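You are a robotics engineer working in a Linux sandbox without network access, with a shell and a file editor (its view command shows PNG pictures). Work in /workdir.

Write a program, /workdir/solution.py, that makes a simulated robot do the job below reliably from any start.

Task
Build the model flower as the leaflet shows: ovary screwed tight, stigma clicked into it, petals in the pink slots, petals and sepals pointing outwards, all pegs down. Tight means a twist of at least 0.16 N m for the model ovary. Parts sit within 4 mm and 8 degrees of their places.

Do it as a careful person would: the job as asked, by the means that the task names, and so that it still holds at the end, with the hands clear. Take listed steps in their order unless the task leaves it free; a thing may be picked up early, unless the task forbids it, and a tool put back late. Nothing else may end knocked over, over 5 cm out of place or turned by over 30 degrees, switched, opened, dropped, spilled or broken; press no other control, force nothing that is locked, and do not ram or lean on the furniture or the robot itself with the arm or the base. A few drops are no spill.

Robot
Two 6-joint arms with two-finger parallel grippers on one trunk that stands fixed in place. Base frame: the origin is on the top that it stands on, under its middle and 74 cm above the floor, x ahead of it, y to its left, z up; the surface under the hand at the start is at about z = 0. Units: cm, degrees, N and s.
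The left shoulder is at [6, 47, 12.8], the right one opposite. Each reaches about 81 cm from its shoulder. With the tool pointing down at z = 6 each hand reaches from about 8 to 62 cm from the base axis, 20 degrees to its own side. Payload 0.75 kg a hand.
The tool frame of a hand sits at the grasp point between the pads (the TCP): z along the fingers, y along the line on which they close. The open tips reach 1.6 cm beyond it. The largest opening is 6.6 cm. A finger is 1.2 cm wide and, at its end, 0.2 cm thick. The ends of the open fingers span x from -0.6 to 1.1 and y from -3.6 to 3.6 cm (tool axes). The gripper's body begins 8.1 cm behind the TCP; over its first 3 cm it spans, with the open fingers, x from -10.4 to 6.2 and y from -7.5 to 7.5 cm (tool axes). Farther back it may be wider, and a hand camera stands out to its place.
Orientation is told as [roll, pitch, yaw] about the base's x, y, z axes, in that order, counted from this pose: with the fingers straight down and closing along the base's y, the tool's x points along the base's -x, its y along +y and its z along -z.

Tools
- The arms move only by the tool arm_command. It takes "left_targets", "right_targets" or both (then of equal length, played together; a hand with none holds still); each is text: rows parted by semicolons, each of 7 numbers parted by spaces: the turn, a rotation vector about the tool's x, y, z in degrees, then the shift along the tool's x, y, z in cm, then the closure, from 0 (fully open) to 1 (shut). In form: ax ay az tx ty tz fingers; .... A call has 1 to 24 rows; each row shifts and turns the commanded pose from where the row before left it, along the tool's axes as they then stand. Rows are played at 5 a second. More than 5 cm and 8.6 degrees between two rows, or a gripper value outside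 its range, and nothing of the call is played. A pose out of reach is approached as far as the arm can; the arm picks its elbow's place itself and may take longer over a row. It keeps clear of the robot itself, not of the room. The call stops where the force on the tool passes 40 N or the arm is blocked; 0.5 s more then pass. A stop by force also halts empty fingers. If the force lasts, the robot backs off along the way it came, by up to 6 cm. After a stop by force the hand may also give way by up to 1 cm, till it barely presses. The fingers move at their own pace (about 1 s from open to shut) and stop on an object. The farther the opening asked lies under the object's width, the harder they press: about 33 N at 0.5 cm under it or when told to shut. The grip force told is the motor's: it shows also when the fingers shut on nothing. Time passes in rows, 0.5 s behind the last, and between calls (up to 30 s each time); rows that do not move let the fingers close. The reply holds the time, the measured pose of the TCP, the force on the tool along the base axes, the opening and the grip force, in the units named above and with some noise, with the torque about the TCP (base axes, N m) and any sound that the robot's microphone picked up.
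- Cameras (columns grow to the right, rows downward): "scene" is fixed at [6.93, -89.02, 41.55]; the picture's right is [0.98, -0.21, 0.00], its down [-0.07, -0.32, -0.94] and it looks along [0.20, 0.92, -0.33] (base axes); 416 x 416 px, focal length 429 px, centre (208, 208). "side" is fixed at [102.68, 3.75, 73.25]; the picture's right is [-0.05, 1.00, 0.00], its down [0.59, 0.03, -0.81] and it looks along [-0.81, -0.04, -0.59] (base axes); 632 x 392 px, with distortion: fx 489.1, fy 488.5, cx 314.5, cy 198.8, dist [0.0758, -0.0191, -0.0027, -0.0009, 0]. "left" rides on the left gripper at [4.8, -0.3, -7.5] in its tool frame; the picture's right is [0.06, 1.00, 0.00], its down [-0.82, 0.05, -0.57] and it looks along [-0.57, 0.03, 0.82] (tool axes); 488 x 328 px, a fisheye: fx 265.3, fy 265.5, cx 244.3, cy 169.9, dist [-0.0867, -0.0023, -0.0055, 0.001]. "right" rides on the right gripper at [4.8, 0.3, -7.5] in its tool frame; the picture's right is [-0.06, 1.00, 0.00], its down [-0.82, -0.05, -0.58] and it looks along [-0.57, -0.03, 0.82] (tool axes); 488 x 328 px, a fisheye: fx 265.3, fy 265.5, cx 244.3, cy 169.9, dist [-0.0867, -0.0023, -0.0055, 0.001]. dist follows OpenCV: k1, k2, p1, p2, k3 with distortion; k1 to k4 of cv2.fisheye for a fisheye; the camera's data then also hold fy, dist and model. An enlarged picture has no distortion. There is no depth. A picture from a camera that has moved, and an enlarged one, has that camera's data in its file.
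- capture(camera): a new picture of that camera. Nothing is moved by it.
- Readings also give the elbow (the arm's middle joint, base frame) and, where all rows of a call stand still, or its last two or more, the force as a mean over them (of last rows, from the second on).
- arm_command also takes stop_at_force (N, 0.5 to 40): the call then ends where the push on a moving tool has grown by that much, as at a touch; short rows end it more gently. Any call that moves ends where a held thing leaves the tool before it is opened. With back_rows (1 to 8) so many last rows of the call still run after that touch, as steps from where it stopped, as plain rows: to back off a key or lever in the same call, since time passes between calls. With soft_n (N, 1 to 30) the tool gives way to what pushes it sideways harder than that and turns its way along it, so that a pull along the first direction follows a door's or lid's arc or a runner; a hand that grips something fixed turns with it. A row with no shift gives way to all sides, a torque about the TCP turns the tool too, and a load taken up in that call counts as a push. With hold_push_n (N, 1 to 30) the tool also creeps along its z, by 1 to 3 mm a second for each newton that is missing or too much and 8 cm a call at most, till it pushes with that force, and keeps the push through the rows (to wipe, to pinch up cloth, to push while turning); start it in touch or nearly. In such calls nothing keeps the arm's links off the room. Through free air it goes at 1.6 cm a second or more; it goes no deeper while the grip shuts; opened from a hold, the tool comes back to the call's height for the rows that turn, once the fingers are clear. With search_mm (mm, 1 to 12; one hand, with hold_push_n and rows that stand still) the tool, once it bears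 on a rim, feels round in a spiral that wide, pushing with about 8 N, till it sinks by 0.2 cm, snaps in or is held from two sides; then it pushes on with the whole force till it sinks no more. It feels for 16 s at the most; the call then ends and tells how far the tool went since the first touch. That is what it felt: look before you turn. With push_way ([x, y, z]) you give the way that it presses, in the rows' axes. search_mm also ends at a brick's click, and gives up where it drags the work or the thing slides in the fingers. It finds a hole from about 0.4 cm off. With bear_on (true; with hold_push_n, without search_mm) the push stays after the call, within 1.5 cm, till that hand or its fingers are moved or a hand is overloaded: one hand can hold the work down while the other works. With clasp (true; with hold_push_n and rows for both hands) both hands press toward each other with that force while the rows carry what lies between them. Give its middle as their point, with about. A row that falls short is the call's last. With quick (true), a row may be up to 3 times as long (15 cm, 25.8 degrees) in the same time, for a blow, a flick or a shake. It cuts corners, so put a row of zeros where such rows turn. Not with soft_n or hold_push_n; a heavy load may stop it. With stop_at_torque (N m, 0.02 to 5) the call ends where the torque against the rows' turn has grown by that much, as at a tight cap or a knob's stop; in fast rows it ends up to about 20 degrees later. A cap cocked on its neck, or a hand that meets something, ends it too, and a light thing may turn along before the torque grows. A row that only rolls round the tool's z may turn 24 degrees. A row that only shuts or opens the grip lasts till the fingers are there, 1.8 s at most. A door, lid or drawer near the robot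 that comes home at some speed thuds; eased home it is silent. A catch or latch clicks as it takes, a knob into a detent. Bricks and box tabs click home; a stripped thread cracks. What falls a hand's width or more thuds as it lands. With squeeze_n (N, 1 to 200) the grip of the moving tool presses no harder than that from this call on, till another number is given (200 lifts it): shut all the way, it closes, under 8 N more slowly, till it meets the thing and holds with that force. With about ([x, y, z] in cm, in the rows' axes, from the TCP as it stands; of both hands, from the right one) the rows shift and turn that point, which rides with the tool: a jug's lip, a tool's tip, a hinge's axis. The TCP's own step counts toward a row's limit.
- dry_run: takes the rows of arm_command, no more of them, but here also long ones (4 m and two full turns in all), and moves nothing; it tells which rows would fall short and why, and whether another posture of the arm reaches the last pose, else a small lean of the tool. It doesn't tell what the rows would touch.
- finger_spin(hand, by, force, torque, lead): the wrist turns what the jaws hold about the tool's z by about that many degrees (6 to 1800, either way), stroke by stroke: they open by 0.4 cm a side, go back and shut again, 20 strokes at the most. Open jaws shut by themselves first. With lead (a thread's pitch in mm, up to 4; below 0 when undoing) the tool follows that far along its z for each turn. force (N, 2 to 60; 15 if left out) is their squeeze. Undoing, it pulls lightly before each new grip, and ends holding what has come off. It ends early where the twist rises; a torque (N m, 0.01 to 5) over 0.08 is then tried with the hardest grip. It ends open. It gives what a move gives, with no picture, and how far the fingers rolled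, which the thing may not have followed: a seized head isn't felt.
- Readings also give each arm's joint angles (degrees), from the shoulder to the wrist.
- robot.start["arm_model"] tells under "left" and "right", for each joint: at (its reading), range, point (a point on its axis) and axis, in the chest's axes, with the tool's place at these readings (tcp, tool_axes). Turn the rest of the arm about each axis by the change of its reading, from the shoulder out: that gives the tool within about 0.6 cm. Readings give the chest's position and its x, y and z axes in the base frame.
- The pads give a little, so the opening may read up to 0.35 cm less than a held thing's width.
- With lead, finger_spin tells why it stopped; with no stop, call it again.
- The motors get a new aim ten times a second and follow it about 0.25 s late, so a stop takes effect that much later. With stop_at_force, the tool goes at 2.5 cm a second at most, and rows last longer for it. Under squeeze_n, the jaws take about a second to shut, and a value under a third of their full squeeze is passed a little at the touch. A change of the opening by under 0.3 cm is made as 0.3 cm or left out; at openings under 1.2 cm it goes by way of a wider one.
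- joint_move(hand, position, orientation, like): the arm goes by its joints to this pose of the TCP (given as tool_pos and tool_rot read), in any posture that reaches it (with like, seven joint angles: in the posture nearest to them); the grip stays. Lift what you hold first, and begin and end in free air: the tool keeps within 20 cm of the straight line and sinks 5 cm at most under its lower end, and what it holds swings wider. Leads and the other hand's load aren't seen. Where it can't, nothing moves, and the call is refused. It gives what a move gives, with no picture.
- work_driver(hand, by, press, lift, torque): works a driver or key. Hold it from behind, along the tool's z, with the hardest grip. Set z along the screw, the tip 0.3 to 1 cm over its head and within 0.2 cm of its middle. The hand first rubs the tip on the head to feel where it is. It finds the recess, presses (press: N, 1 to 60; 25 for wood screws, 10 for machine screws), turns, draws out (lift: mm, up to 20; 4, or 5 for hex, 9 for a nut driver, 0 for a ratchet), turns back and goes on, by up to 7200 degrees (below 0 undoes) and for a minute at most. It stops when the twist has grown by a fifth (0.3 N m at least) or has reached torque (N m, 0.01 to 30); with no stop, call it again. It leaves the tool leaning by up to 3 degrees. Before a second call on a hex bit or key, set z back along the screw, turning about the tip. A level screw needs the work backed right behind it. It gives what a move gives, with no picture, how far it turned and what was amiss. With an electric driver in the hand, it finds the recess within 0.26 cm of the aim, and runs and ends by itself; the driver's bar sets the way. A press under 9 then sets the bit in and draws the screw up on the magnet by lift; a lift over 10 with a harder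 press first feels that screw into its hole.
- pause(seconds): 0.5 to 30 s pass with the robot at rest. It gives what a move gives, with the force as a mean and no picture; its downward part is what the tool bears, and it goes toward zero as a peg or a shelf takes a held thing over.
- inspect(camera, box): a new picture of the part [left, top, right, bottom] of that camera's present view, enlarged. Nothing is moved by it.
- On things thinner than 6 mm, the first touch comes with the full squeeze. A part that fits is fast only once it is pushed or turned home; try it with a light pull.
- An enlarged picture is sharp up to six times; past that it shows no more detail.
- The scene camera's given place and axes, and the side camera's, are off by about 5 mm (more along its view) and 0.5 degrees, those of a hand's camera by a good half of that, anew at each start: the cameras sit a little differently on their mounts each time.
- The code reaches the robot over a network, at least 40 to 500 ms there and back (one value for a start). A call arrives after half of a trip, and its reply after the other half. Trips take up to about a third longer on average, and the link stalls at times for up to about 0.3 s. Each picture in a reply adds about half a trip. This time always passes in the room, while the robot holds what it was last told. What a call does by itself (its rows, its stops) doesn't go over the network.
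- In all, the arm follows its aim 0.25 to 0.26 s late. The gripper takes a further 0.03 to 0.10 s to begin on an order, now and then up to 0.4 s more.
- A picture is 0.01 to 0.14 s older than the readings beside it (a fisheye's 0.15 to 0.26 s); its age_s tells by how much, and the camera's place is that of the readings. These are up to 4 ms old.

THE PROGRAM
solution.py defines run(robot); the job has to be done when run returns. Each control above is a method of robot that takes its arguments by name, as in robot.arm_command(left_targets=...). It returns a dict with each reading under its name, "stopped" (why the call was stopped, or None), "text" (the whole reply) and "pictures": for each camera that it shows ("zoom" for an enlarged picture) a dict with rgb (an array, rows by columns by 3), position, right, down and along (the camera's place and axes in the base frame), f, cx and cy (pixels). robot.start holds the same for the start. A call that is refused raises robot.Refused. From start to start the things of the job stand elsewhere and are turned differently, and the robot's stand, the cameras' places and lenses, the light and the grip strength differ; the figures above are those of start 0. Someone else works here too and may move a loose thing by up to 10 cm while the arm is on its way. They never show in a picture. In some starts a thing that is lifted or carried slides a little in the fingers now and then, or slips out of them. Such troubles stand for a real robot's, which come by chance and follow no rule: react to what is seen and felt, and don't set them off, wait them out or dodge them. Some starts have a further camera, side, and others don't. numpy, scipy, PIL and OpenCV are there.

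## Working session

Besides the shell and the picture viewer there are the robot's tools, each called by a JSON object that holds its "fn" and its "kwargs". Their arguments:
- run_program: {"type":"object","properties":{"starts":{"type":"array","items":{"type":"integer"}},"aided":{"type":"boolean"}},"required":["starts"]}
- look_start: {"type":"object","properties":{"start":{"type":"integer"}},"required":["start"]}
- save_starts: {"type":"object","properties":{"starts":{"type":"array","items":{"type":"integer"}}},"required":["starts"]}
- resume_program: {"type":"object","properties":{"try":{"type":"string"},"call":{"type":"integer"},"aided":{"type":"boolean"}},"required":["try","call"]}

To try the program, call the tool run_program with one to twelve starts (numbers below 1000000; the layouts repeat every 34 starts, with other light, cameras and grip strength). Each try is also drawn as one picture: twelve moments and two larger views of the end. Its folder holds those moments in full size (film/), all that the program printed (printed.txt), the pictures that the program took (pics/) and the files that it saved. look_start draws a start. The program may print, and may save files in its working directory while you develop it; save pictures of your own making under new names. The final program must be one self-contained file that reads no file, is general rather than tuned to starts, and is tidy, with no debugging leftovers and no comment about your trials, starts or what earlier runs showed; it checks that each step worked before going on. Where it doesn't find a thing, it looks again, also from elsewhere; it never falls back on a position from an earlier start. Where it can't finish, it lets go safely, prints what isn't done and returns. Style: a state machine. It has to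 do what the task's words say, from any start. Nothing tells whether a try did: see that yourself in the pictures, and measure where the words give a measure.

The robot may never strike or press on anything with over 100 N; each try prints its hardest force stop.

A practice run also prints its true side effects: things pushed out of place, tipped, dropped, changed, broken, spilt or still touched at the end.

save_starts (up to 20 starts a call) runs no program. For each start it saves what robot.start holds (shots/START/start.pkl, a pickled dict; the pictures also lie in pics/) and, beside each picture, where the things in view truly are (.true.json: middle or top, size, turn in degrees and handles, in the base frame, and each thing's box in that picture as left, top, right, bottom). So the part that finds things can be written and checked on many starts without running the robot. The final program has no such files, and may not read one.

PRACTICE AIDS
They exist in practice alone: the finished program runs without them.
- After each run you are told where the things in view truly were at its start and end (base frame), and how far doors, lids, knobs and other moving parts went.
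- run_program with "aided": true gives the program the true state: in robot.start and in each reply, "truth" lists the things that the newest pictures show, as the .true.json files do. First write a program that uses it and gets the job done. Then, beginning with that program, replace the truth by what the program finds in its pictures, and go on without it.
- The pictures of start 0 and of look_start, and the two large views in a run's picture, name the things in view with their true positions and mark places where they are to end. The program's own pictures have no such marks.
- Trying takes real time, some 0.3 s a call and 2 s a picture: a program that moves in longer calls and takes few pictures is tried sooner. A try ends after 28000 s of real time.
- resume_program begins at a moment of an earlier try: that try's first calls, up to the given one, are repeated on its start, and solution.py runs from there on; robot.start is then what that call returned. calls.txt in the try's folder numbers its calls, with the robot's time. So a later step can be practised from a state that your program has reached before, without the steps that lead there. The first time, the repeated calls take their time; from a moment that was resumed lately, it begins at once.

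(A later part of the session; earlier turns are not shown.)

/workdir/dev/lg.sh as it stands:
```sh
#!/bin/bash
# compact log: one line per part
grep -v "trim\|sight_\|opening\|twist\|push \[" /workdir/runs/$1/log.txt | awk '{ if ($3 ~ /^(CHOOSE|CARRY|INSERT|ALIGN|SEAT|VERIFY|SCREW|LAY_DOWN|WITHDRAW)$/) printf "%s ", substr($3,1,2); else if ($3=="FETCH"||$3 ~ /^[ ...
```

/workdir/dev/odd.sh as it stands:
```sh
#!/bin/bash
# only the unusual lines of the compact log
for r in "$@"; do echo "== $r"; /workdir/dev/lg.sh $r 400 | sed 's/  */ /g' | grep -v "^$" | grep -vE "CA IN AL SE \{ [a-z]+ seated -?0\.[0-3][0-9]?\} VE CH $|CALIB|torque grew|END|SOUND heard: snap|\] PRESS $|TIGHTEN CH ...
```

{"fn": "run_program", "kwargs": {"starts": [236,237,239,241,244,246,249,251,263,264,266,268]}}

```text
start 236: the program ran to its end; ended at 806 s after 533 calls; force stops 0; side effects: none; picture: runs/042_start236/film.png
truly, at the start (base frame, cm): flower model stand middle [34.6, -7.4, 6.3], turned -168.0 degrees; model petal middle [24.5, 28.3, 2.8], turned -72.0 degrees; model sepal middle [22.1, -24.5, 1.9], turned -64.0 degrees; model stamen middle [41.5, -26.5, 4.8], turned -90.0 degrees; model petal middle [27.1, 20.1, 2.8], turned -72.0 degrees; model sepal middle [26.1, -31.5, 2.0], turned -90.0 degrees; model stamen middle [41.5, -31.5, 4.8], turned -90.0 degrees; model petal middle [29.7, 12.0, 2.8], turned -72.0 degrees; model sepal middle [13.0, -33.2, 0.9], turned 128.0 degrees; model stamen middle [41.5, -36.5, 4.8], turned -90.0 degrees; model petal middle [38.2, 35.5, 1.4], turned -179.0 degrees; model sepal middle [26.1, -41.5, 2.0], turned -90.0 degrees; model stamen middle [41.5, -41.5, 4.8], turned -90.0 degrees; model petal middle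 [37.6, 23.5, 2.8], turned -72.0 degrees; model sepal middle [26.1, -46.5, 2.0], turned -90.0 degrees; model stamen middle [41.5, -46.5, 4.8], turned -90.0 degrees
truly, at the end (base frame, cm): flower model stand middle [34.6, -7.4, 6.3], turned -168.0 degrees; model petal middle [38.2, 0.7, 12.2], turned -24.0 degrees; model sepal middle [26.4, -6.6, 11.4], turned 84.0 degrees; model stamen middle [33.9, -4.2, 14.2], turned 180.0 degrees; model petal middle [36.5, -16.2, 12.2], turned -168.0 degrees; model sepal middle [41.8, -3.3, 11.4], turned -60.0 degrees; model stamen middle [33.3, -10.4, 14.2], turned 111.0 degrees; model petal middle [26.9, -11.9, 12.2], turned 120.0 degrees; model sepal middle [31.3, -15.0, 11.4], turned 156.0 degrees; model stamen middle [37.5, -5.8, 14.2], turned 59.0 degrees; model petal middle [43.5, -8.3, 12.2], turned -96.0 degrees; model sepal middle [40.8, -13.0, 11.4], turned -132.0 degrees; model stamen middle [37.1, -9.6, 14.2], turned -131.0 degrees; model petal middle [27.9, -1.5, 12.2], turned 48.0 degrees; model sepal middle [32.9, 0.7, 11.4], turned 12.0 degrees; model stamen middle [31.3, -7.1, 14.2], turned -21.0 degrees
the flower is built
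t 806.3 calls 533 pics 123

start 237: the program ran to its end; ended at 891 s after 568 calls; force stops 0; side effects: none; picture: runs/042_start237/film.png
truly, at the start (base frame, cm): flower model stand middle [33.8, 6.9, 6.3], turned -47.0 degrees; model petal middle [23.9, 48.2, 0.5], turned 81.0 degrees; model sepal middle [26.3, -13.6, 2.0], turned -88.0 degrees; model stamen middle [41.7, -13.2, 4.8], turned -88.0 degrees; model petal middle [27.4, 33.5, 2.8], turned -90.0 degrees; model sepal middle [26.4, -18.6, 2.0], turned -88.0 degrees; model stamen middle [41.8, -18.2, 4.8], turned -88.0 degrees; model petal middle [27.4, 24.9, 2.8], turned -90.0 degrees; model sepal middle [26.6, -23.6, 2.0], turned -88.0 degrees; model stamen middle [42.0, -23.2, 4.8], turned -88.0 degrees; model petal middle [38.4, 42.1, 2.8], turned -90.0 degrees; model sepal middle [15.8, -23.8, 0.9], turned -170.0 degrees; model stamen middle [42.1, -28.2, 4.8], turned -88.0 degrees; model petal middle [38.4, 33.5, 2.8], turned -90.0 degrees; model sepal middle [27.3, -35.6, 2.0], turned -5.0 degrees; model stamen middle [42.3, -33.2, 4.8], turned -88.0 degrees
truly, at the end (base frame, cm): flower model stand middle [33.7, 6.9, 6.3], turned -48.0 degrees; model petal middle [24.8, 6.0, 12.2], turned 96.0 degrees; model sepal middle [42.0, 7.7, 11.4], turned -84.0 degrees; model stamen middle [37.0, 7.2, 14.2], turned 20.0 degrees; model petal middle [30.1, 15.0, 12.2], turned 24.0 degrees; model sepal middle [35.5, 15.0, 11.4], turned -12.0 degrees; model stamen middle [30.8, 8.6, 14.2], turned -90.0 degrees; model petal middle [31.8, -1.9, 12.2], turned 168.0 degrees; model sepal middle [26.5, 11.0, 11.4], turned 60.0 degrees; model stamen middle [35.0, 3.8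, 14.2], turned -79.0 degrees; model petal middle [41.4, 2.4, 12.2], turned -120.0 degrees; model sepal middle [27.5, 1.4, 11.4], turned 132.0 degrees; model stamen middle [34.4, 10.1, 14.2], turned 4.0 degrees; model petal middle [40.4, 12.8, 12.2], turned -48.0 degrees; model sepal middle [37.1, -0.7, 11.4], turned -156.0 degrees; model stamen middle [31.2, 4.7, 14.2], turned 44.0 degrees
the flower is built
t 890.7 calls 568 pics 134

start 239: the program ran to its end; ended at 857 s after 520 calls; force stops 0; side effects: none; picture: runs/042_start239/film.png
truly, at the start (base frame, cm): flower model stand middle [34.4, 0.9, 6.3], turned -15.0 degrees; model petal middle [26.2, 39.5, 1.4], turned -174.0 degrees; model sepal middle [30.8, -19.5, 2.0], turned -179.0 degrees; model stamen middle [41.5, -21.5, 4.8], turned -90.0 degrees; model petal middle [27.1, 29.5, 2.8], turned -91.0 degrees; model sepal middle [42.2, -47.6, 1.5], turned -5.0 degrees; model stamen middle [41.5, -26.5, 4.8], turned -90.0 degrees; model petal middle [26.9, 20.9, 2.8], turned -91.0 degrees; model sepal middle [8.2, -30.2, 0.9], turned 92.0 degrees; model stamen middle [41.5, -31.5, 4.8], turned -90.0 degrees; model petal middle [38.4, 37.8, 2.8], turned -91.0 degrees; model sepal middle [15.9, -36.9, 0.9], turned 102.0 degrees; model stamen middle [41.5, -36.5, 4.8], turned -90.0 degrees; model petal middle [38.1, 29.2, 2.8], turned -91.0 degrees; model sepal middle [22.0, -44.8, 1.9], turned -136.0 degrees; model stamen middle [41.5, -41.5, 4.8], turned -90.0 degrees
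truly, at the end (base frame, cm): flower model stand middle [34.4, 0.9, 6.3], turned -15.0 degrees; model petal middle [43.3, 1.3, 12.2], turned -87.0 degrees; model sepal middle [26.1, 0.6, 11.4], turned 93.0 degrees; model stamen middle [33.5, -2.2, 14.2], turned 149.0 degrees; model petal middle [36.8, 9.5, 12.2], turned -15.0 degrees; model sepal middle [40.8, 6.1, 11.4], turned -51.0 degrees; model stamen middle [37.1, -0.9, 14.2], turned -154.0 degrees; model petal middle [26.9, 5.9, 12.2], turned 57.0 degrees; model sepal middle [31.5, 8.7, 11.4], turned 21.0 degrees; model stamen middle [33.2, 4.0, 14.2], turned -10.0 degrees; model petal middle [37.5, -7.4, 12.2], turned -159.0 degrees; model sepal middle [41.3, -3.6, 11.4], turned -123.0 degrees; model stamen middle [31.1, 0.8, 14.2], turned 152.0 degrees; model petal middle [27.4, -4.6, 12.2], turned 129.0 degrees; model sepal middle [32.2, -7.0, 11.4], turned 165.0 degrees; model stamen middle [37.0, 3.0, 14.2], turned 67.0 degrees
the flower is built
t 856.7 calls 520 pics 124

start 241: the program ran to its end; ended at 1229 s after 803 calls; force stops 16, the hardest at 53 N; side effects: none; picture: runs/042_start241/film.png
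truly, at the start (base frame, cm): flower model stand middle [30.3, 5.7, 6.3], turned -121.0 degrees; model petal middle [24.1, 43.0, 2.8], turned -100.0 degrees; model sepal middle [28.6, -14.0, 2.0], turned -138.0 degrees; model stamen middle [36.5, -16.5, 4.8], turned -90.0 degrees; model petal middle [22.7, 34.5, 2.8], turned -100.0 degrees; model sepal middle [21.1, -21.5, 2.0], turned -90.0 degrees; model stamen middle [36.5, -21.5, 4.8], turned -90.0 degrees; model petal middle [21.2, 26.0, 2.8], turned -100.0 degrees; model sepal middle [4.8, -23.5, 0.9], turned 65.0 degrees; model stamen middle [36.5, -26.5, 4.8], turned -90.0 degrees; model petal middle [39.4, 43.2, 1.4], turned 169.0 degrees; model sepal middle [11.6, -30.7, 0.9], turned 0.0 degrees; model stamen middle [36.5, -31.5, 4.8], turned -90.0 degrees; model petal middle [33.5, 32.7, 2.8], turned -100.0 degrees; model sepal middle [36.1, -41.6, 1.5], turned 6.0 degrees; model stamen middle [36.5, -36.5, 4.8], turned -90.0 degrees
truly, at the end (base frame, cm): flower model stand middle [26.5, 11.0, 6.3], turned -135.0 degrees; model petal middle [34.4, 15.1, 12.2], turned -63.0 degrees; model sepal middle [34.7, 9.8, 11.4], turned -99.0 degrees; model stamen middle [7.3, 21.9, 0.6], turned 106.0 degrees; model petal middle [22.5, 3.0, 12.2], turned 153.0 degrees; model sepal middle [27.8, 2.8, 11.4], turned -171.0 degrees; model stamen middle [27.0, 7.8, 14.2], turned -146.0 degrees; model petal middle [25.0, 19.8, 12.3], turned 9.0 degrees; model sepal middle [30.2, 18.4, 11.4], turned -27.0 degrees; model stamen middle [22.2, 10.6, 12.1], turned 127.0 degrees; model petal middle [17.7, 12.4, 12.2], turned 81.0 degrees; model sepal middle [19.1, 7.2, 11.4], turned 117.0 degrees; model stamen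 middle [29.8, 10.6, 14.2], turned -123.0 degrees; model petal middle [32.9, 4.8, 12.2], turned -135.0 degrees; model sepal middle [20.6, 16.8, 11.4], turned 45.0 degrees; model stamen middle [24.2, 13.3, 14.2], turned 79.0 degrees
not done: 1 stamen not fitted
t 1228.8 calls 803 pics 184

start 244: the program ran to its end; ended at 1107 s after 763 calls; force stops 0; side effects: none; picture: runs/042_start244/film.png
truly, at the start (base frame, cm): flower model stand middle [27.7, -2.2, 6.3], turned 85.0 degrees; model petal middle [25.6, 41.5, 1.4], turned -125.0 degrees; model sepal middle [23.8, -16.5, 1.5], turned 164.0 degrees; model stamen middle [43.6, -19.6, 4.8], turned -86.0 degrees; model petal middle [26.9, 28.8, 2.8], turned -94.0 degrees; model sepal middle [28.6, -25.7, 2.0], turned -86.0 degrees; model stamen middle [44.0, -24.6, 4.8], turned -86.0 degrees; model petal middle [26.4, 20.2, 2.8], turned -94.0 degrees; model sepal middle [14.2, -34.9, 0.9], turned 69.0 degrees; model stamen middle [44.3, -29.6, 4.8], turned -86.0 degrees; model petal middle [38.4, 36.7, 2.8], turned -94.0 degrees; model sepal middle [10.4, -28.1, 0.9], turned 102.0 degrees; model stamen middle [44.7, -34.6, 4.8], turned -86.0 degrees; model petal middle [37.9, 28.1, 2.8], turned -94.0 degrees; model sepal middle [36.7, -47.9, 1.2], turned 105.0 degrees; model stamen middle [45.0, -39.6, 4.8], turned -86.0 degrees
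truly, at the end (base frame, cm): flower model stand middle [28.2, -1.9, 6.3], turned 79.0 degrees; model petal middle [34.4, -8.4, 12.2], turned -137.0 degrees; model sepal middle [32.2, 5.4, 11.4], turned -29.0 degrees; model stamen middle [31.5, -2.5, 14.2], turned 23.0 degrees; model petal middle [36.3, 1.9, 12.2], turned -65.0 degrees; model sepal middle [22.6, 4.2, 11.4], turned 43.0 degrees; model stamen middle [25.3, -3.3, 14.2], turned 60.0 degrees; model petal middle [19.5, -0.2, 12.2], turned 79.0 degrees; model sepal middle [20.7, -5.4, 11.4], turned 115.0 degrees; model stamen middle [29.8, 1.0, 14.2], turned -145.0 degrees; model petal middle [24.0, -9.7, 12.2], turned 151.0 degrees; model sepal middle [29.3, -10.1, 11.4], turned -173.0 degrees; model stamen middle [28.7, -5.1, 14.2], turned -168.0 degrees; model petal middle [27.1, 7.0, 12.2], turned 7.0 degrees; model sepal middle [36.4, -3.4, 11.4], turned -101.0 degrees; model stamen middle [26.0, 0.5, 14.2], turned -133.0 degrees
the flower is built
t 1106.7 calls 763 pics 174

start 246: the program ran to its end; ended at 835 s after 501 calls; force stops 0; side effects: none; picture: runs/042_start246/film.png
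truly, at the start (base frame, cm): flower model stand middle [33.8, -2.3, 6.3], turned -22.0 degrees; model petal middle [23.0, 41.7, 1.4], turned -55.0 degrees; model sepal middle [29.0, -20.9, 2.0], turned -93.0 degrees; model stamen middle [44.4, -21.7, 4.8], turned -93.0 degrees; model petal middle [27.2, 29.3, 2.8], turned -92.0 degrees; model sepal middle [28.7, -25.9, 2.0], turned -93.0 degrees; model stamen middle [44.1, -26.7, 4.8], turned -93.0 degrees; model petal middle [26.8, 20.7, 2.8], turned -92.0 degrees; model sepal middle [11.3, -29.8, 0.9], turned -47.0 degrees; model stamen middle [43.8, -31.7, 4.8], turned -93.0 degrees; model petal middle [38.5, 37.4, 2.8], turned -92.0 degrees; model sepal middle [28.2, -35.9, 2.0], turned -93.0 degrees; model stamen middle [43.6, -36.7, 4.8], turned -93.0 degrees; model petal middle [38.2, 28.8, 2.8], turned -92.0 degrees; model sepal middle [27.9, -40.9, 2.0], turned -93.0 degrees; model stamen middle [43.3, -41.7, 4.8], turned -93.0 degrees
truly, at the end (base frame, cm): flower model stand middle [33.8, -2.4, 6.3], turned -22.0 degrees; model petal middle [37.2, 5.9, 12.2], turned -22.0 degrees; model sepal middle [30.7, -10.0, 11.4], turned 158.0 degrees; model stamen middle [36.4, -4.5, 14.2], turned -149.0 degrees; model petal middle [36.0, -11.0, 12.2], turned -166.0 degrees; model sepal middle [40.9, 2.0, 11.4], turned -58.0 degrees; model stamen middle [33.1, 0.8, 14.2], turned 174.0 degrees; model petal middle [26.3, -7.1, 12.2], turned 122.0 degrees; model sepal middle [31.9, 5.7, 11.4], turned 14.0 degrees; model stamen middle [36.6, -0.6, 14.2], turned 58.0 degrees; model petal middle [42.7, -3.0, 12.2], turned -94.0 degrees; model sepal middle [25.6, -1.8, 11.4], turned 86.0 degrees; model stamen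 middle [30.5, -2.1, 14.2], turned 112.0 degrees; model petal middle [27.0, 3.4, 12.2], turned 50.0 degrees; model sepal middle [40.2, -7.7, 11.4], turned -130.0 degrees; model stamen middle [32.6, -5.4, 14.2], turned -161.0 degrees
the flower is built
t 835.2 calls 501 pics 122

start 249: the program ran to its end; ended at 766 s after 530 calls; force stops 0; side effects: none; picture: runs/042_start249/film.png
truly, at the start (base frame, cm): flower model stand middle [29.1, 2.2, 6.3], turned 9.0 degrees; model petal middle [24.5, 42.5, 2.8], turned -99.0 degrees; model sepal middle [21.1, -16.5, 2.0], turned -90.0 degrees; model stamen middle [36.5, -16.5, 4.8], turned -90.0 degrees; model petal middle [23.1, 34.1, 2.8], turned -99.0 degrees; model sepal middle [21.1, -21.5, 2.0], turned -90.0 degrees; model stamen middle [36.5, -21.5, 4.8], turned -90.0 degrees; model petal middle [21.7, 25.6, 2.8], turned -99.0 degrees; model sepal middle [8.2, -26.1, 0.9], turned -154.0 degrees; model stamen middle [36.5, -26.5, 4.8], turned -90.0 degrees; model petal middle [35.3, 40.8, 2.8], turned -99.0 degrees; model sepal middle [21.1, -31.5, 2.0], turned -90.0 degrees; model stamen middle [36.5, -31.5, 4.8], turned -90.0 degrees; model petal middle [33.9, 32.3, 2.8], turned -99.0 degrees; model sepal middle [21.1, -36.5, 2.0], turned -90.0 degrees; model stamen middle [36.5, -36.5, 4.8], turned -90.0 degrees
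truly, at the end (base frame, cm): flower model stand middle [29.1, 2.2, 6.3], turned 9.0 degrees; model petal middle [27.7, 11.0, 12.2], turned 9.0 degrees; model sepal middle [32.8, 9.6, 11.4], turned -27.0 degrees; model stamen middle [29.6, -1.1, 14.2], turned 127.0 degrees; model petal middle [37.0, 6.2, 12.2], turned -63.0 degrees; model sepal middle [37.3, 0.9, 11.4], turned -99.0 degrees; model stamen middle [30.6, 5.1, 14.2], turned 154.0 degrees; model petal middle [25.1, -5.8, 12.2], turned 153.0 degrees; model sepal middle [23.2, 8.0, 11.4], turned 45.0 degrees; model stamen middle [26.1, 0.6, 14.2], turned 42.0 degrees; model petal middle [20.3, 3.5, 12.2], turned 81.0 degrees; model sepal middle [21.7, -1.6, 11.4], turned 117.0 degrees; model stamen middle [32.4, 1.7, 14.2], turned -130.0 degrees; model petal middle [35.4, -4.1, 12.2], turned -135.0 degrees; model sepal middle [30.5, -6.0, 11.4], turned -171.0 degrees; model stamen middle [26.7, 4.5, 14.2], turned 44.0 degrees
the flower is built
t 766.1 calls 530 pics 126

start 251: the program ran to its end; ended at 790 s after 531 calls; force stops 0; side effects: none; picture: runs/042_start251/film.png
truly, at the start (base frame, cm): flower model stand middle [28.1, 1.9, 6.3], turned -150.0 degrees; model petal middle [22.2, 45.8, 1.4], turned -150.0 degrees; model sepal middle [21.1, -16.5, 2.0], turned -90.0 degrees; model stamen middle [36.5, -16.5, 4.8], turned -90.0 degrees; model petal middle [24.2, 32.7, 2.8], turned -90.0 degrees; model sepal middle [21.1, -21.5, 2.0], turned -90.0 degrees; model stamen middle [36.5, -21.5, 4.8], turned -90.0 degrees; model petal middle [24.2, 24.1, 2.8], turned -90.0 degrees; model sepal middle [4.4, -21.6, 0.9], turned 0.0 degrees; model stamen middle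 [36.5, -26.5, 4.8], turned -90.0 degrees; model petal middle [35.2, 41.3, 2.8], turned -90.0 degrees; model sepal middle [21.1, -31.5, 2.0], turned -90.0 degrees; model stamen middle [36.5, -31.5, 4.8], turned -90.0 degrees; model petal middle [35.2, 32.7, 2.8], turned -90.0 degrees; model sepal middle [21.1, -36.5, 2.0], turned -90.0 degrees; model stamen middle [36.5, -36.5, 4.8], turned -90.0 degrees
truly, at the end (base frame, cm): flower model stand middle [28.1, 1.9, 6.3], turned -150.0 degrees; model petal middle [19.9, 5.6, 12.2], turned 66.0 degrees; model sepal middle [33.7, 8.1, 11.4], turned -42.0 degrees; model stamen middle [24.9, 1.2, 14.2], turned -32.0 degrees; model petal middle [36.8, 3.7, 12.2], turned -78.0 degrees; model sepal middle [20.0, 0.2, 11.4], turned 102.0 degrees; model stamen middle [26.5, 4.8, 14.2], turned 46.0 degrees; model petal middle [29.1, 10.8, 12.2], turned -6.0 degrees; model sepal middle [24.0, 9.1, 11.4], turned 30.0 degrees; model stamen middle [27.7, -1.3, 14.2], turned -21.0 degrees; model petal middle [22.1, -4.7, 12.2], turned 138.0 degrees; model sepal middle [35.7, -1.5, 11.4], turned -114.0 degrees; model stamen middle [30.3, 4.4, 14.2], turned 91.0 degrees; model petal middle [32.5, -5.8, 12.2], turned -150.0 degrees; model sepal middle [27.2, -6.3, 11.4], turned 174.0 degrees; model stamen middle [31.1, 0.6, 14.2], turned 21.0 degrees
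the flower is built
t 790.1 calls 531 pics 126

start 263: the program ran to its end; ended at 797 s after 522 calls; force stops 0; side effects: none; picture: runs/042_start263/film.png
truly, at the start (base frame, cm): flower model stand middle [33.4, 4.9, 6.3], turned -1.0 degrees; model petal middle [24.6, 40.1, 2.8], turned -83.0 degrees; model sepal middle [26.7, -17.8, 2.0], turned -85.0 degrees; model stamen middle [42.0, -16.5, 4.8], turned -85.0 degrees; model petal middle [25.7, 31.5, 2.8], turned -83.0 degrees; model sepal middle [36.7, -13.9, 1.8], turned 152.0 degrees; model stamen middle [42.4, -21.5, 4.8], turned -85.0 degrees; model petal middle [28.1, 20.7, 1.4], turned -28.0 degrees; model sepal middle [20.1, -26.0, 1.6], turned -49.0 degrees; model stamen middle [42.8, -26.5, 4.8], turned -85.0 degrees; model petal middle [35.5, 41.4, 2.8], turned -83.0 degrees; model sepal middle [11.9, -26.2, 0.9], turned -113.0 degrees; model stamen middle [43.2, -31.5, 4.8], turned -85.0 degrees; model petal middle [36.6, 32.9, 2.8], turned -83.0 degrees; model sepal middle [28.3, -37.7, 2.0], turned -85.0 degrees; model stamen middle [43.7, -36.5, 4.8], turned -85.0 degrees
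truly, at the end (base frame, cm): flower model stand middle [33.4, 4.9, 6.3], turned -1.0 degrees; model petal middle [42.0, 7.4, 12.2], turned -73.0 degrees; model sepal middle [38.5, 11.5, 11.4], turned -37.0 degrees; model stamen middle [30.3, 3.9, 14.2], turned 53.0 degrees; model petal middle [33.6, 13.8, 12.2], turned -1.0 degrees; model sepal middle [25.5, 2.5, 11.4], turned 107.0 degrees; model stamen middle [36.6, 3.8, 14.2], turned -164.0 degrees; model petal middle [25.0, 7.8, 12.2], turned 71.0 degrees; model sepal middle [41.2, 2.1, 11.4], turned -109.0 degrees; model stamen middle [35.4, 7.5, 14.2], turned 0.0 degrees; model petal middle [38.5, -2.5, 12.2], turned -145.0 degrees; model sepal middle [33.2, -3.4, 11.4], turned 179.0 degrees; model stamen middle [33.4, 1.6, 14.2], turned 36.0 degrees; model petal middle [28.0, -2.2, 12.2], turned 143.0 degrees; model sepal middle [28.7, 11.7, 11.4], turned 35.0 degrees; model stamen middle [31.5, 7.6, 14.2], turned 145.0 degrees
the flower is built
t 797.1 calls 522 pics 123

start 264: the program ran to its end; ended at 836 s after 578 calls; force stops 0; side effects: none; picture: runs/042_start264/film.png
truly, at the start (base frame, cm): flower model stand middle [25.4, 1.9, 6.3], turned -29.0 degrees; model petal middle [24.3, 40.5, 2.8], turned -93.0 degrees; model sepal middle [22.3, -14.1, 2.0], turned -89.0 degrees; model stamen middle [37.7, -13.9, 4.8], turned -89.0 degrees; model petal middle [23.8, 31.9, 2.8], turned -93.0 degrees; model sepal middle [22.3, -19.1, 2.0], turned -89.0 degrees; model stamen middle [37.7, -18.9, 4.8], turned -89.0 degrees; model petal middle [23.4, 23.3, 2.8], turned -93.0 degrees; model sepal middle [10.6, -34.0, 0.9], turned -164.0 degrees; model stamen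 middle [37.8, -23.9, 4.8], turned -89.0 degrees; model petal middle [37.9, 43.3, 1.4], turned -131.0 degrees; model sepal middle [22.5, -29.1, 2.0], turned -89.0 degrees; model stamen middle [37.9, -28.9, 4.8], turned -89.0 degrees; model petal middle [34.8, 31.3, 2.8], turned -93.0 degrees; model sepal middle [21.4, -39.3, 1.5], turned -19.0 degrees; model stamen middle [37.9, -33.9, 4.8], turned -89.0 degrees
truly, at the end (base frame, cm): flower model stand middle [25.4, 1.9, 6.3], turned -29.0 degrees; model petal middle [19.3, 8.5, 12.2], turned 43.0 degrees; model sepal middle [17.3, 3.5, 11.4], turned 79.0 degrees; model stamen middle [23.8, -0.9, 14.2], turned -33.0 degrees; model petal middle [17.3, -1.9, 12.2], turned 115.0 degrees; model sepal middle [31.1, -4.1, 11.4], turned -137.0 degrees; model stamen middle [22.2, 2.5, 14.2], turned 122.0 degrees; model petal middle [29.7, 9.8, 12.2], turned -29.0 degrees; model sepal middle [21.4, -5.3, 11.4], turned 151.0 degrees; model stamen middle [25.0, 5.2, 14.2], turned -173.0 degrees; model petal middle [34.2, 0.2, 12.2], turned -101.0 degrees; model sepal middle [32.9, 5.5, 11.4], turned -65.0 degrees; model stamen middle [27.7, -0.5, 14.2], turned 164.0 degrees; model petal middle [26.5, -6.9, 12.2], turned -173.0 degrees; model sepal middle [24.4, 10.2, 11.4], turned 7.0 degrees; model stamen middle [28.4, 3.3, 14.2], turned 162.0 degrees
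the flower is built
t 836.0 calls 578 pics 137

start 266: the program ran to its end; ended at 804 s after 550 calls; force stops 0; side effects: none; picture: runs/042_start266/film.png
truly, at the start (base frame, cm): flower model stand middle [30.3, 0.2, 6.3], turned 104.0 degrees; model petal middle [23.3, 37.6, 2.8], turned -89.0 degrees; model sepal middle [32.5, -14.4, 1.2], turned -90.0 degrees; model stamen middle [43.8, -22.8, 4.8], turned -97.0 degrees; model petal middle [23.5, 29.0, 2.8], turned -89.0 degrees; model sepal middle [25.5, -17.9, 1.9], turned -73.0 degrees; model stamen middle [43.2, -27.8, 4.8], turned -97.0 degrees; model petal middle [23.8, 20.4, 2.8], turned -89.0 degrees; model sepal middle [27.3, -31.0, 2.0], turned -97.0 degrees; model stamen middle [42.6, -32.8, 4.8], turned -97.0 degrees; model petal middle [38.7, 40.8, 1.4], turned -157.0 degrees; model sepal middle [12.4, -26.7, 0.9], turned 47.0 degrees; model stamen middle [42.1, -37.7, 4.8], turned -97.0 degrees; model petal middle [39.8, 25.7, 1.4], turned 116.0 degrees; model sepal middle [35.2, -43.7, 1.9], turned 1.0 degrees; model stamen middle [41.5, -42.7, 4.8], turned -97.0 degrees
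truly, at the end (base frame, cm): flower model stand middle [30.3, 0.2, 6.3], turned 104.0 degrees; model petal middle [21.6, -2.0, 12.2], turned 104.0 degrees; model sepal middle [25.0, -6.2, 11.4], turned 140.0 degrees; model stamen middle [27.2, 1.4, 14.2], turned 145.0 degrees; model petal middle [25.5, 7.7, 12.2], turned 32.0 degrees; model sepal middle [38.3, 2.2, 11.4], turned -76.0 degrees; model stamen middle [32.0, -2.6, 14.2], turned 161.0 degrees; model petal middle [36.0, 7.0, 12.2], turned -40.0 degrees; model sepal middle [22.6, 3.3, 11.4], turned 68.0 degrees; model stamen middle [30.5, 3.5, 14.2], turned 96.0 degrees; model petal middle [38.6, -3.2, 12.2], turned -112.0 degrees; model sepal middle [30.9, 8.4, 11.4], turned -4.0 degrees; model stamen middle [28.1, -2.4, 14.2], turned -16.0 degrees; model petal middle [29.7, -8.7, 12.2], turned 176.0 degrees; model sepal middle [34.7, -6.8, 11.4], turned -148.0 degrees; model stamen middle [33.5, 1.0, 14.2], turned 158.0 degrees
the flower is built
t 803.6 calls 550 pics 129

start 268: the program ran to its end; ended at 721 s after 520 calls; force stops 0; side effects: none; picture: runs/042_start268/film.png
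truly, at the start (base frame, cm): flower model stand middle [30.0, 0.2, 6.3], turned -62.0 degrees; model petal middle [26.7, 41.9, 1.4], turned 129.0 degrees; model sepal middle [26.3, -21.3, 2.0], turned -85.0 degrees; model stamen middle [41.6, -19.8, 4.8], turned -85.0 degrees; model petal middle [26.7, 30.0, 2.8], turned -94.0 degrees; model sepal middle [26.8, -26.2, 2.0], turned -85.0 degrees; model stamen middle [42.1, -24.8, 4.8], turned -85.0 degrees; model petal middle [26.1, 21.4, 2.8], turned -94.0 degrees; model sepal middle [27.2, -31.2, 2.0], turned -85.0 degrees; model stamen middle [42.6, -29.8, 4.8], turned -85.0 degrees; model petal middle [38.4, 37.7, 2.8], turned -94.0 degrees; model sepal middle [27.7, -36.2, 2.0], turned -85.0 degrees; model stamen middle [43.0, -34.7, 4.8], turned -85.0 degrees; model petal middle [37.7, 29.2, 2.8], turned -94.0 degrees; model sepal middle [28.2, -41.2, 2.0], turned -85.0 degrees; model stamen middle [43.5, -39.7, 4.8], turned -85.0 degrees
truly, at the end (base frame, cm): flower model stand middle [30.0, 0.2, 6.3], turned -62.0 degrees; model petal middle [36.5, -6.0, 12.2], turned -134.0 degrees; model sepal middle [33.6, 7.7, 11.4], turned -26.0 degrees; model stamen middle [27.1, -1.4, 14.2], turned 154.0 degrees; model petal middle [21.2, 1.4, 12.2], turned 82.0 degrees; model sepal middle [24.1, 5.9, 11.4], turned 46.0 degrees; model stamen middle [27.7, 2.5, 14.2], turned 141.0 degrees; model petal middle [37.9, 4.4, 12.2], turned -62.0 degrees; model sepal middle [22.7, -3.7, 11.4], turned 118.0 degrees; model stamen middle [33.3, -0.2, 14.2], turned -31.0 degrees; model petal middle [26.2, -7.8, 12.2], turned 154.0 degrees; model sepal middle [38.3, -0.9, 11.4], turned -98.0 degrees; model stamen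 middle [31.5, 3.2, 14.2], turned 67.0 degrees; model petal middle [28.5, 9.0, 12.2], turned 10.0 degrees; model sepal middle [31.5, -7.9, 11.4], turned -170.0 degrees; model stamen middle [30.7, -3.1, 14.2], turned -116.0 degrees
the flower is built
t 720.9 calls 520 pics 127
```

```bash
cd /workdir; ls runs | tail -15; dev/odd.sh 042_start241 | cut -c1-220 | head -120
```

```text
041_start235
041_start236
041_start237
042_start236
042_start237
042_start239
042_start241
042_start244
042_start246
042_start249
042_start251
042_start263
042_start264
042_start266
042_start268
== 042_start241
[30 45] SURVEY { cpu 22.78} { missing {} boards 2 leaflet True} CH 
[51 81] FETCH ovary [36.1 24.7 4. ] [ 1. 0. -0.] left 0/50 5.23 CH 
[54 102] FETCH ovary [36.2 24.8 3.6] [ 1. 0. -0.] left 0/90 6.87 RELAY CA LA CH 
[67 122] FETCH ovary [11.4 18. 1.8] [ 1. 0. -0.] left 0/50 1.87 CA IN AL SE { ovary seated 0.39} VE CH SC SC SC SC 
[376 571] PRESS { push 1.0 [-0.04 0.01 7.29] 1.02} { push 1.3 [-0.04 0.02 7.28] 1.02} { push 7.3 [-0.03 -0.01 7.26] 1.02} { push 5.7 [-0.05 0.02 7.27] 1.02} { push 5.0 [-0.11 0.06 7.25] 1.0} { push 10.1 [-0.12 -0.02 7.08
[486 717] FETCH stamen [ 38.1 -26.1 4.8] [ 0. -0. 1.] right 0/50 11.45 RELAY CA LA 
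[496 733] SOUND heard: thud { interrupted: Stopped('out of reach')} { } 
[496 733] RECOVER CA LA { interrupted: Stopped('out of reach')} { } 
[500 738] RECOVER CA LA 
[504 743] STOPPED stopped in row 5 (right hand): the held thing left the tool; the commanded pose is now the measured one { interrupted: Stopped('stopped in row 5 (right hand): the held thing left the tool; the commanded
[504 743] RECOVER CA 
[506 746] LOST { lost a stamen} 
[507 747] SURVEY { missing {} boards 2 leaflet True} CH 
[530 779] FETCH stamen [13.8 37.3 0.6] [1. 0. 0.] left 0/90 31.31 RELAY { interrupted: Stopped('out of reach')} { } 
[531 785] RECOVER CH 
[534 789] FETCH stamen [13.8 37.3 0.6] [1. 0. 0.] left 0/90 31.31 RELAY CH 
[546 806] FETCH stamen [13.6 37.3 0.6] [ 1. -0. 0.] left 0/90 34.14 RELAY { interrupted: Stopped('out of reach')} { } 
[551 816] RECOVER CH 
[554 820] FETCH stamen [13.6 37.4 0.7] [1. 0. 0.1] left 0/75 33.48 RELAY { interrupted: Stopped('out of reach')} { } 
[559 828] RECOVER CH 
[562 832] FETCH stamen [13.5 37.3 0.6] [1. 0. 0.] left 0/50 33.49 { interrupted: Stopped('out of reach')} { } 
[567 841] RECOVER CH 
[570 846] FETCH stamen [13.6 37.4 0.6] [1. 0. 0.] left 0/50 38.36 { interrupted: Stopped('out of reach')} { } 
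[575 854] RECOVER CH 
[578 858] FETCH stamen [13.6 37.4 0.6] [1. 0. 0.] left 0/50 41.7 { interrupted: Stopped('out of reach')} { } 
[583 866] RECOVER CH 
[586 870] FETCH stamen [13.7 37.4 0.6] [1. 0. 0.] left 0/50 45.27 { interrupted: Stopped('out of reach')} { } 
[591 878] RECOVER CH 
[594 883] SURVEY { missing {} boards 2 leaflet True} CH 
[605 898] FETCH stamen [13.8 37.3 0.7] [ 1. -0. -0.] left 0/90 30.54 RELAY { interrupted: Stopped('out of reach')} { } 
[606 904] RECOVER CH 
[609 909] FETCH stamen [13.8 37.3 0.7] [ 1. -0. -0.] left 0/90 30.54 RELAY { interrupted: Stopped('out of reach')} { } 
[614 917] RECOVER CH 
[617 921] FETCH stamen [13.6 37.3 0.6] [1. 0. 0.] left 0/90 33.59 RELAY { interrupted: Stopped('out of reach')} { } 
[622 931] RECOVER CH 
[625 936] FETCH stamen [13.6 37.4 0.7] [1. 0. 0.1] left 0/75 33.12 RELAY { interrupted: Stopped('out of reach')} { } 
[630 944] RECOVER CH 
[633 948] FETCH stamen [13.5 37.3 0.6] [1. 0. 0.] left 0/50 33.1 CH 
[643 963] FETCH stamen [13.6 37.4 0.6] [ 1. -0. 0.] left 0/50 37.85 CH 
[645 966] FETCH stamen [13.4 37. 0.6] [ 1. -0. 0.] left 0/105 37.23 RELAY 
[646 972] STOPPED stopped in row 17 (left hand): the force on the tool passed its limit at 44 N (the readings are from after the stop); the commanded pose is now the measured one { interrupted: Stopped('stopped in row 17
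[646 972] RECOVER CH 
[649 977] FETCH stamen [13.4 37. 0.6] [ 1. -0. 0.] left 0/105 37.23 RELAY CA LA CH 
[663 1000] SURVEY { missing {} boards 2 leaflet True} CH 
[674 1016] FETCH stamen [ 8. 22. 0.6] [ 1. -0. 0.] left 0/50 3.35 
[675 1021] STOPPED stopped in row 11 (left hand): the force on the tool passed its limit at 47 N (the readings are from after the stop); the commanded pose is now the measured one { interrupted: Stopped('stopped in row 1
[675 1021] RECOVER CH 
[678 1025] FETCH stamen [ 8. 22. 0.6] [ 1. -0. 0.] left 0/50 3.35 
[679 1027] STOPPED stopped in row 5 (left hand): the force on the tool passed its limit at 40 N (the readings are from after the stop); the commanded pose is now the measured one { interrupted: Stopped('stopped in row 5 
[679 1027] RECOVER CH 
[682 1031] FETCH stamen [ 8. 22. 0.6] [ 1. -0. 0.] left 0/50 3.35 
[683 1032] STOPPED stopped in row 3 (left hand): the force on the tool passed its limit at 40 N (the readings are from after the stop); the commanded pose is now the measured one { interrupted: Stopped('stopped in row 3 
[683 1032] RECOVER CH 
[686 1036] FETCH stamen [ 8. 22. 0.6] [ 1. -0. 0.] left 0/50 3.35 
[687 1038] STOPPED stopped in row 6 (left hand): the force on the tool passed its limit at 53 N (the readings are from after the stop); the commanded pose is now the measured one { interrupted: Stopped('stopped in row 6 
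[687 1038] RECOVER CH 
[690 1042] FETCH stamen [ 8. 22. 0.6] [ 1. -0. 0.] left 0/50 3.35 
[691 1044] STOPPED stopped in row 5 (left hand): the force on the tool passed its limit at 46 N (the readings are from after the stop); the commanded pose is now the measured one { interrupted: Stopped('stopped in row 5 
[691 1044] RECOVER CH 
[694 1048] FETCH stamen [ 8. 22. 0.6] [ 1. -0. 0.] left 0/50 3.35 
[695 1050] STOPPED stopped in row 5 (left hand): the force on the tool passed its limit at 40 N (the readings are from after the stop); the commanded pose is now the measured one { interrupted: Stopped('stopped in row 5 
[695 1050] RECOVER CH 
[698 1054] FETCH stamen [ 8. 22. 0.6] [ 1. -0. 0.] left 0/50 3.35 
[699 1056] STOPPED stopped in row 4 (left hand): the force on the tool passed its limit at 40 N (the readings are from after the stop); the commanded pose is now the measured one { interrupted: Stopped('stopped in row 4 
[699 1056] RECOVER CH 
[702 1060] FETCH stamen [ 8. 22. 0.6] [ 1. -0. 0.] left 0/50 3.35 
[703 1061] STOPPED stopped in row 4 (left hand): the force on the tool passed its limit at 40 N (the readings are from after the stop); the commanded pose is now the measured one { interrupted: Stopped('stopped in row 4 
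[703 1061] RECOVER CH 
[706 1065] SURVEY { missing {'stamen': 1} boards 2 leaflet True} 
[728 1097] INSPECT { interrupted: Stopped('the stand is not to be seen')} { } { fitted ({'sepal': 5, 'petal': 5, 'stamen': 4, 'ovary': 1, 'stigma': 1}) loose []} { cpu 24.72} 
[763 1166] RECOVER CH 
[766 1172] SURVEY { missing {} boards 2 leaflet True} CH 
[776 1184] FETCH stamen [ 8.2 22. 0.6] [1. 0. 0.] left 0/50 3.82 
[777 1189] STOPPED stopped in row 9 (left hand): the force on the tool passed its limit at 48 N (the readings are from after the stop); the commanded pose is now the measured one { interrupted: Stopped('stopped in row 9 
[777 1189] RECOVER CH 
[780 1193] FETCH stamen [ 8.2 22. 0.6] [1. 0. 0.] left 0/50 3.82 
[781 1195] STOPPED stopped in row 5 (left hand): the force on the tool passed its limit at 44 N (the readings are from after the stop); the commanded pose is now the measured one { interrupted: Stopped('stopped in row 5 
[781 1195] RECOVER CH 
[784 1199] FETCH stamen [ 8.2 22. 0.6] [1. 0. 0.] left 0/50 3.82 
[785 1201] STOPPED stopped in row 5 (left hand): the force on the tool passed its limit at 48 N (the readings are from after the stop); the commanded pose is now the measured one { interrupted: Stopped('stopped in row 5 
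[785 1201] RECOVER CH 
[788 1205] FETCH stamen [ 8.2 22. 0.6] [1. 0. 0.] left 0/50 3.82 
[789 1207] STOPPED stopped in row 5 (left hand): the force on the tool passed its limit at 43 N (the readings are from after the stop); the commanded pose is now the measured one { interrupted: Stopped('stopped in row 5 
[789 1207] RECOVER CH 
[792 1211] FETCH stamen [ 8.2 22. 0.6] [1. 0. 0.] left 0/50 3.82 
[793 1213] STOPPED stopped in row 5 (left hand): the force on the tool passed its limit at 44 N (the readings are from after the stop); the commanded pose is now the measured one { interrupted: Stopped('stopped in row 5 
[793 1213] RECOVER CH 
[796 1217] FETCH stamen [ 8.2 22. 0.6] [1. 0. 0.] left 0/50 3.82 
[797 1219] STOPPED stopped in row 5 (left hand): the force on the tool passed its limit at 43 N (the readings are from after the stop); the commanded pose is now the measured one { interrupted: Stopped('stopped in row 5 
[797 1219] RECOVER CH 
[800 1223] FETCH stamen [ 8.2 22. 0.6] [1. 0. 0.] left 0/50 3.82 
[801 1224] STOPPED stopped in row 5 (left hand): the force on the tool passed its limit at 41 N (the readings are from after the stop); the commanded pose is now the measured one { interrupted: Stopped('stopped in row 5 
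[801 1224] FINISH { not done: 1 stamen not fitted} { fitted ({'sepal': 5, 'petal': 5, 'stamen': 4, 'ovary': 1, 'stigma': 1}) loose [('stamen', ([ 8.2, 22. , 0.6]))]} 
```

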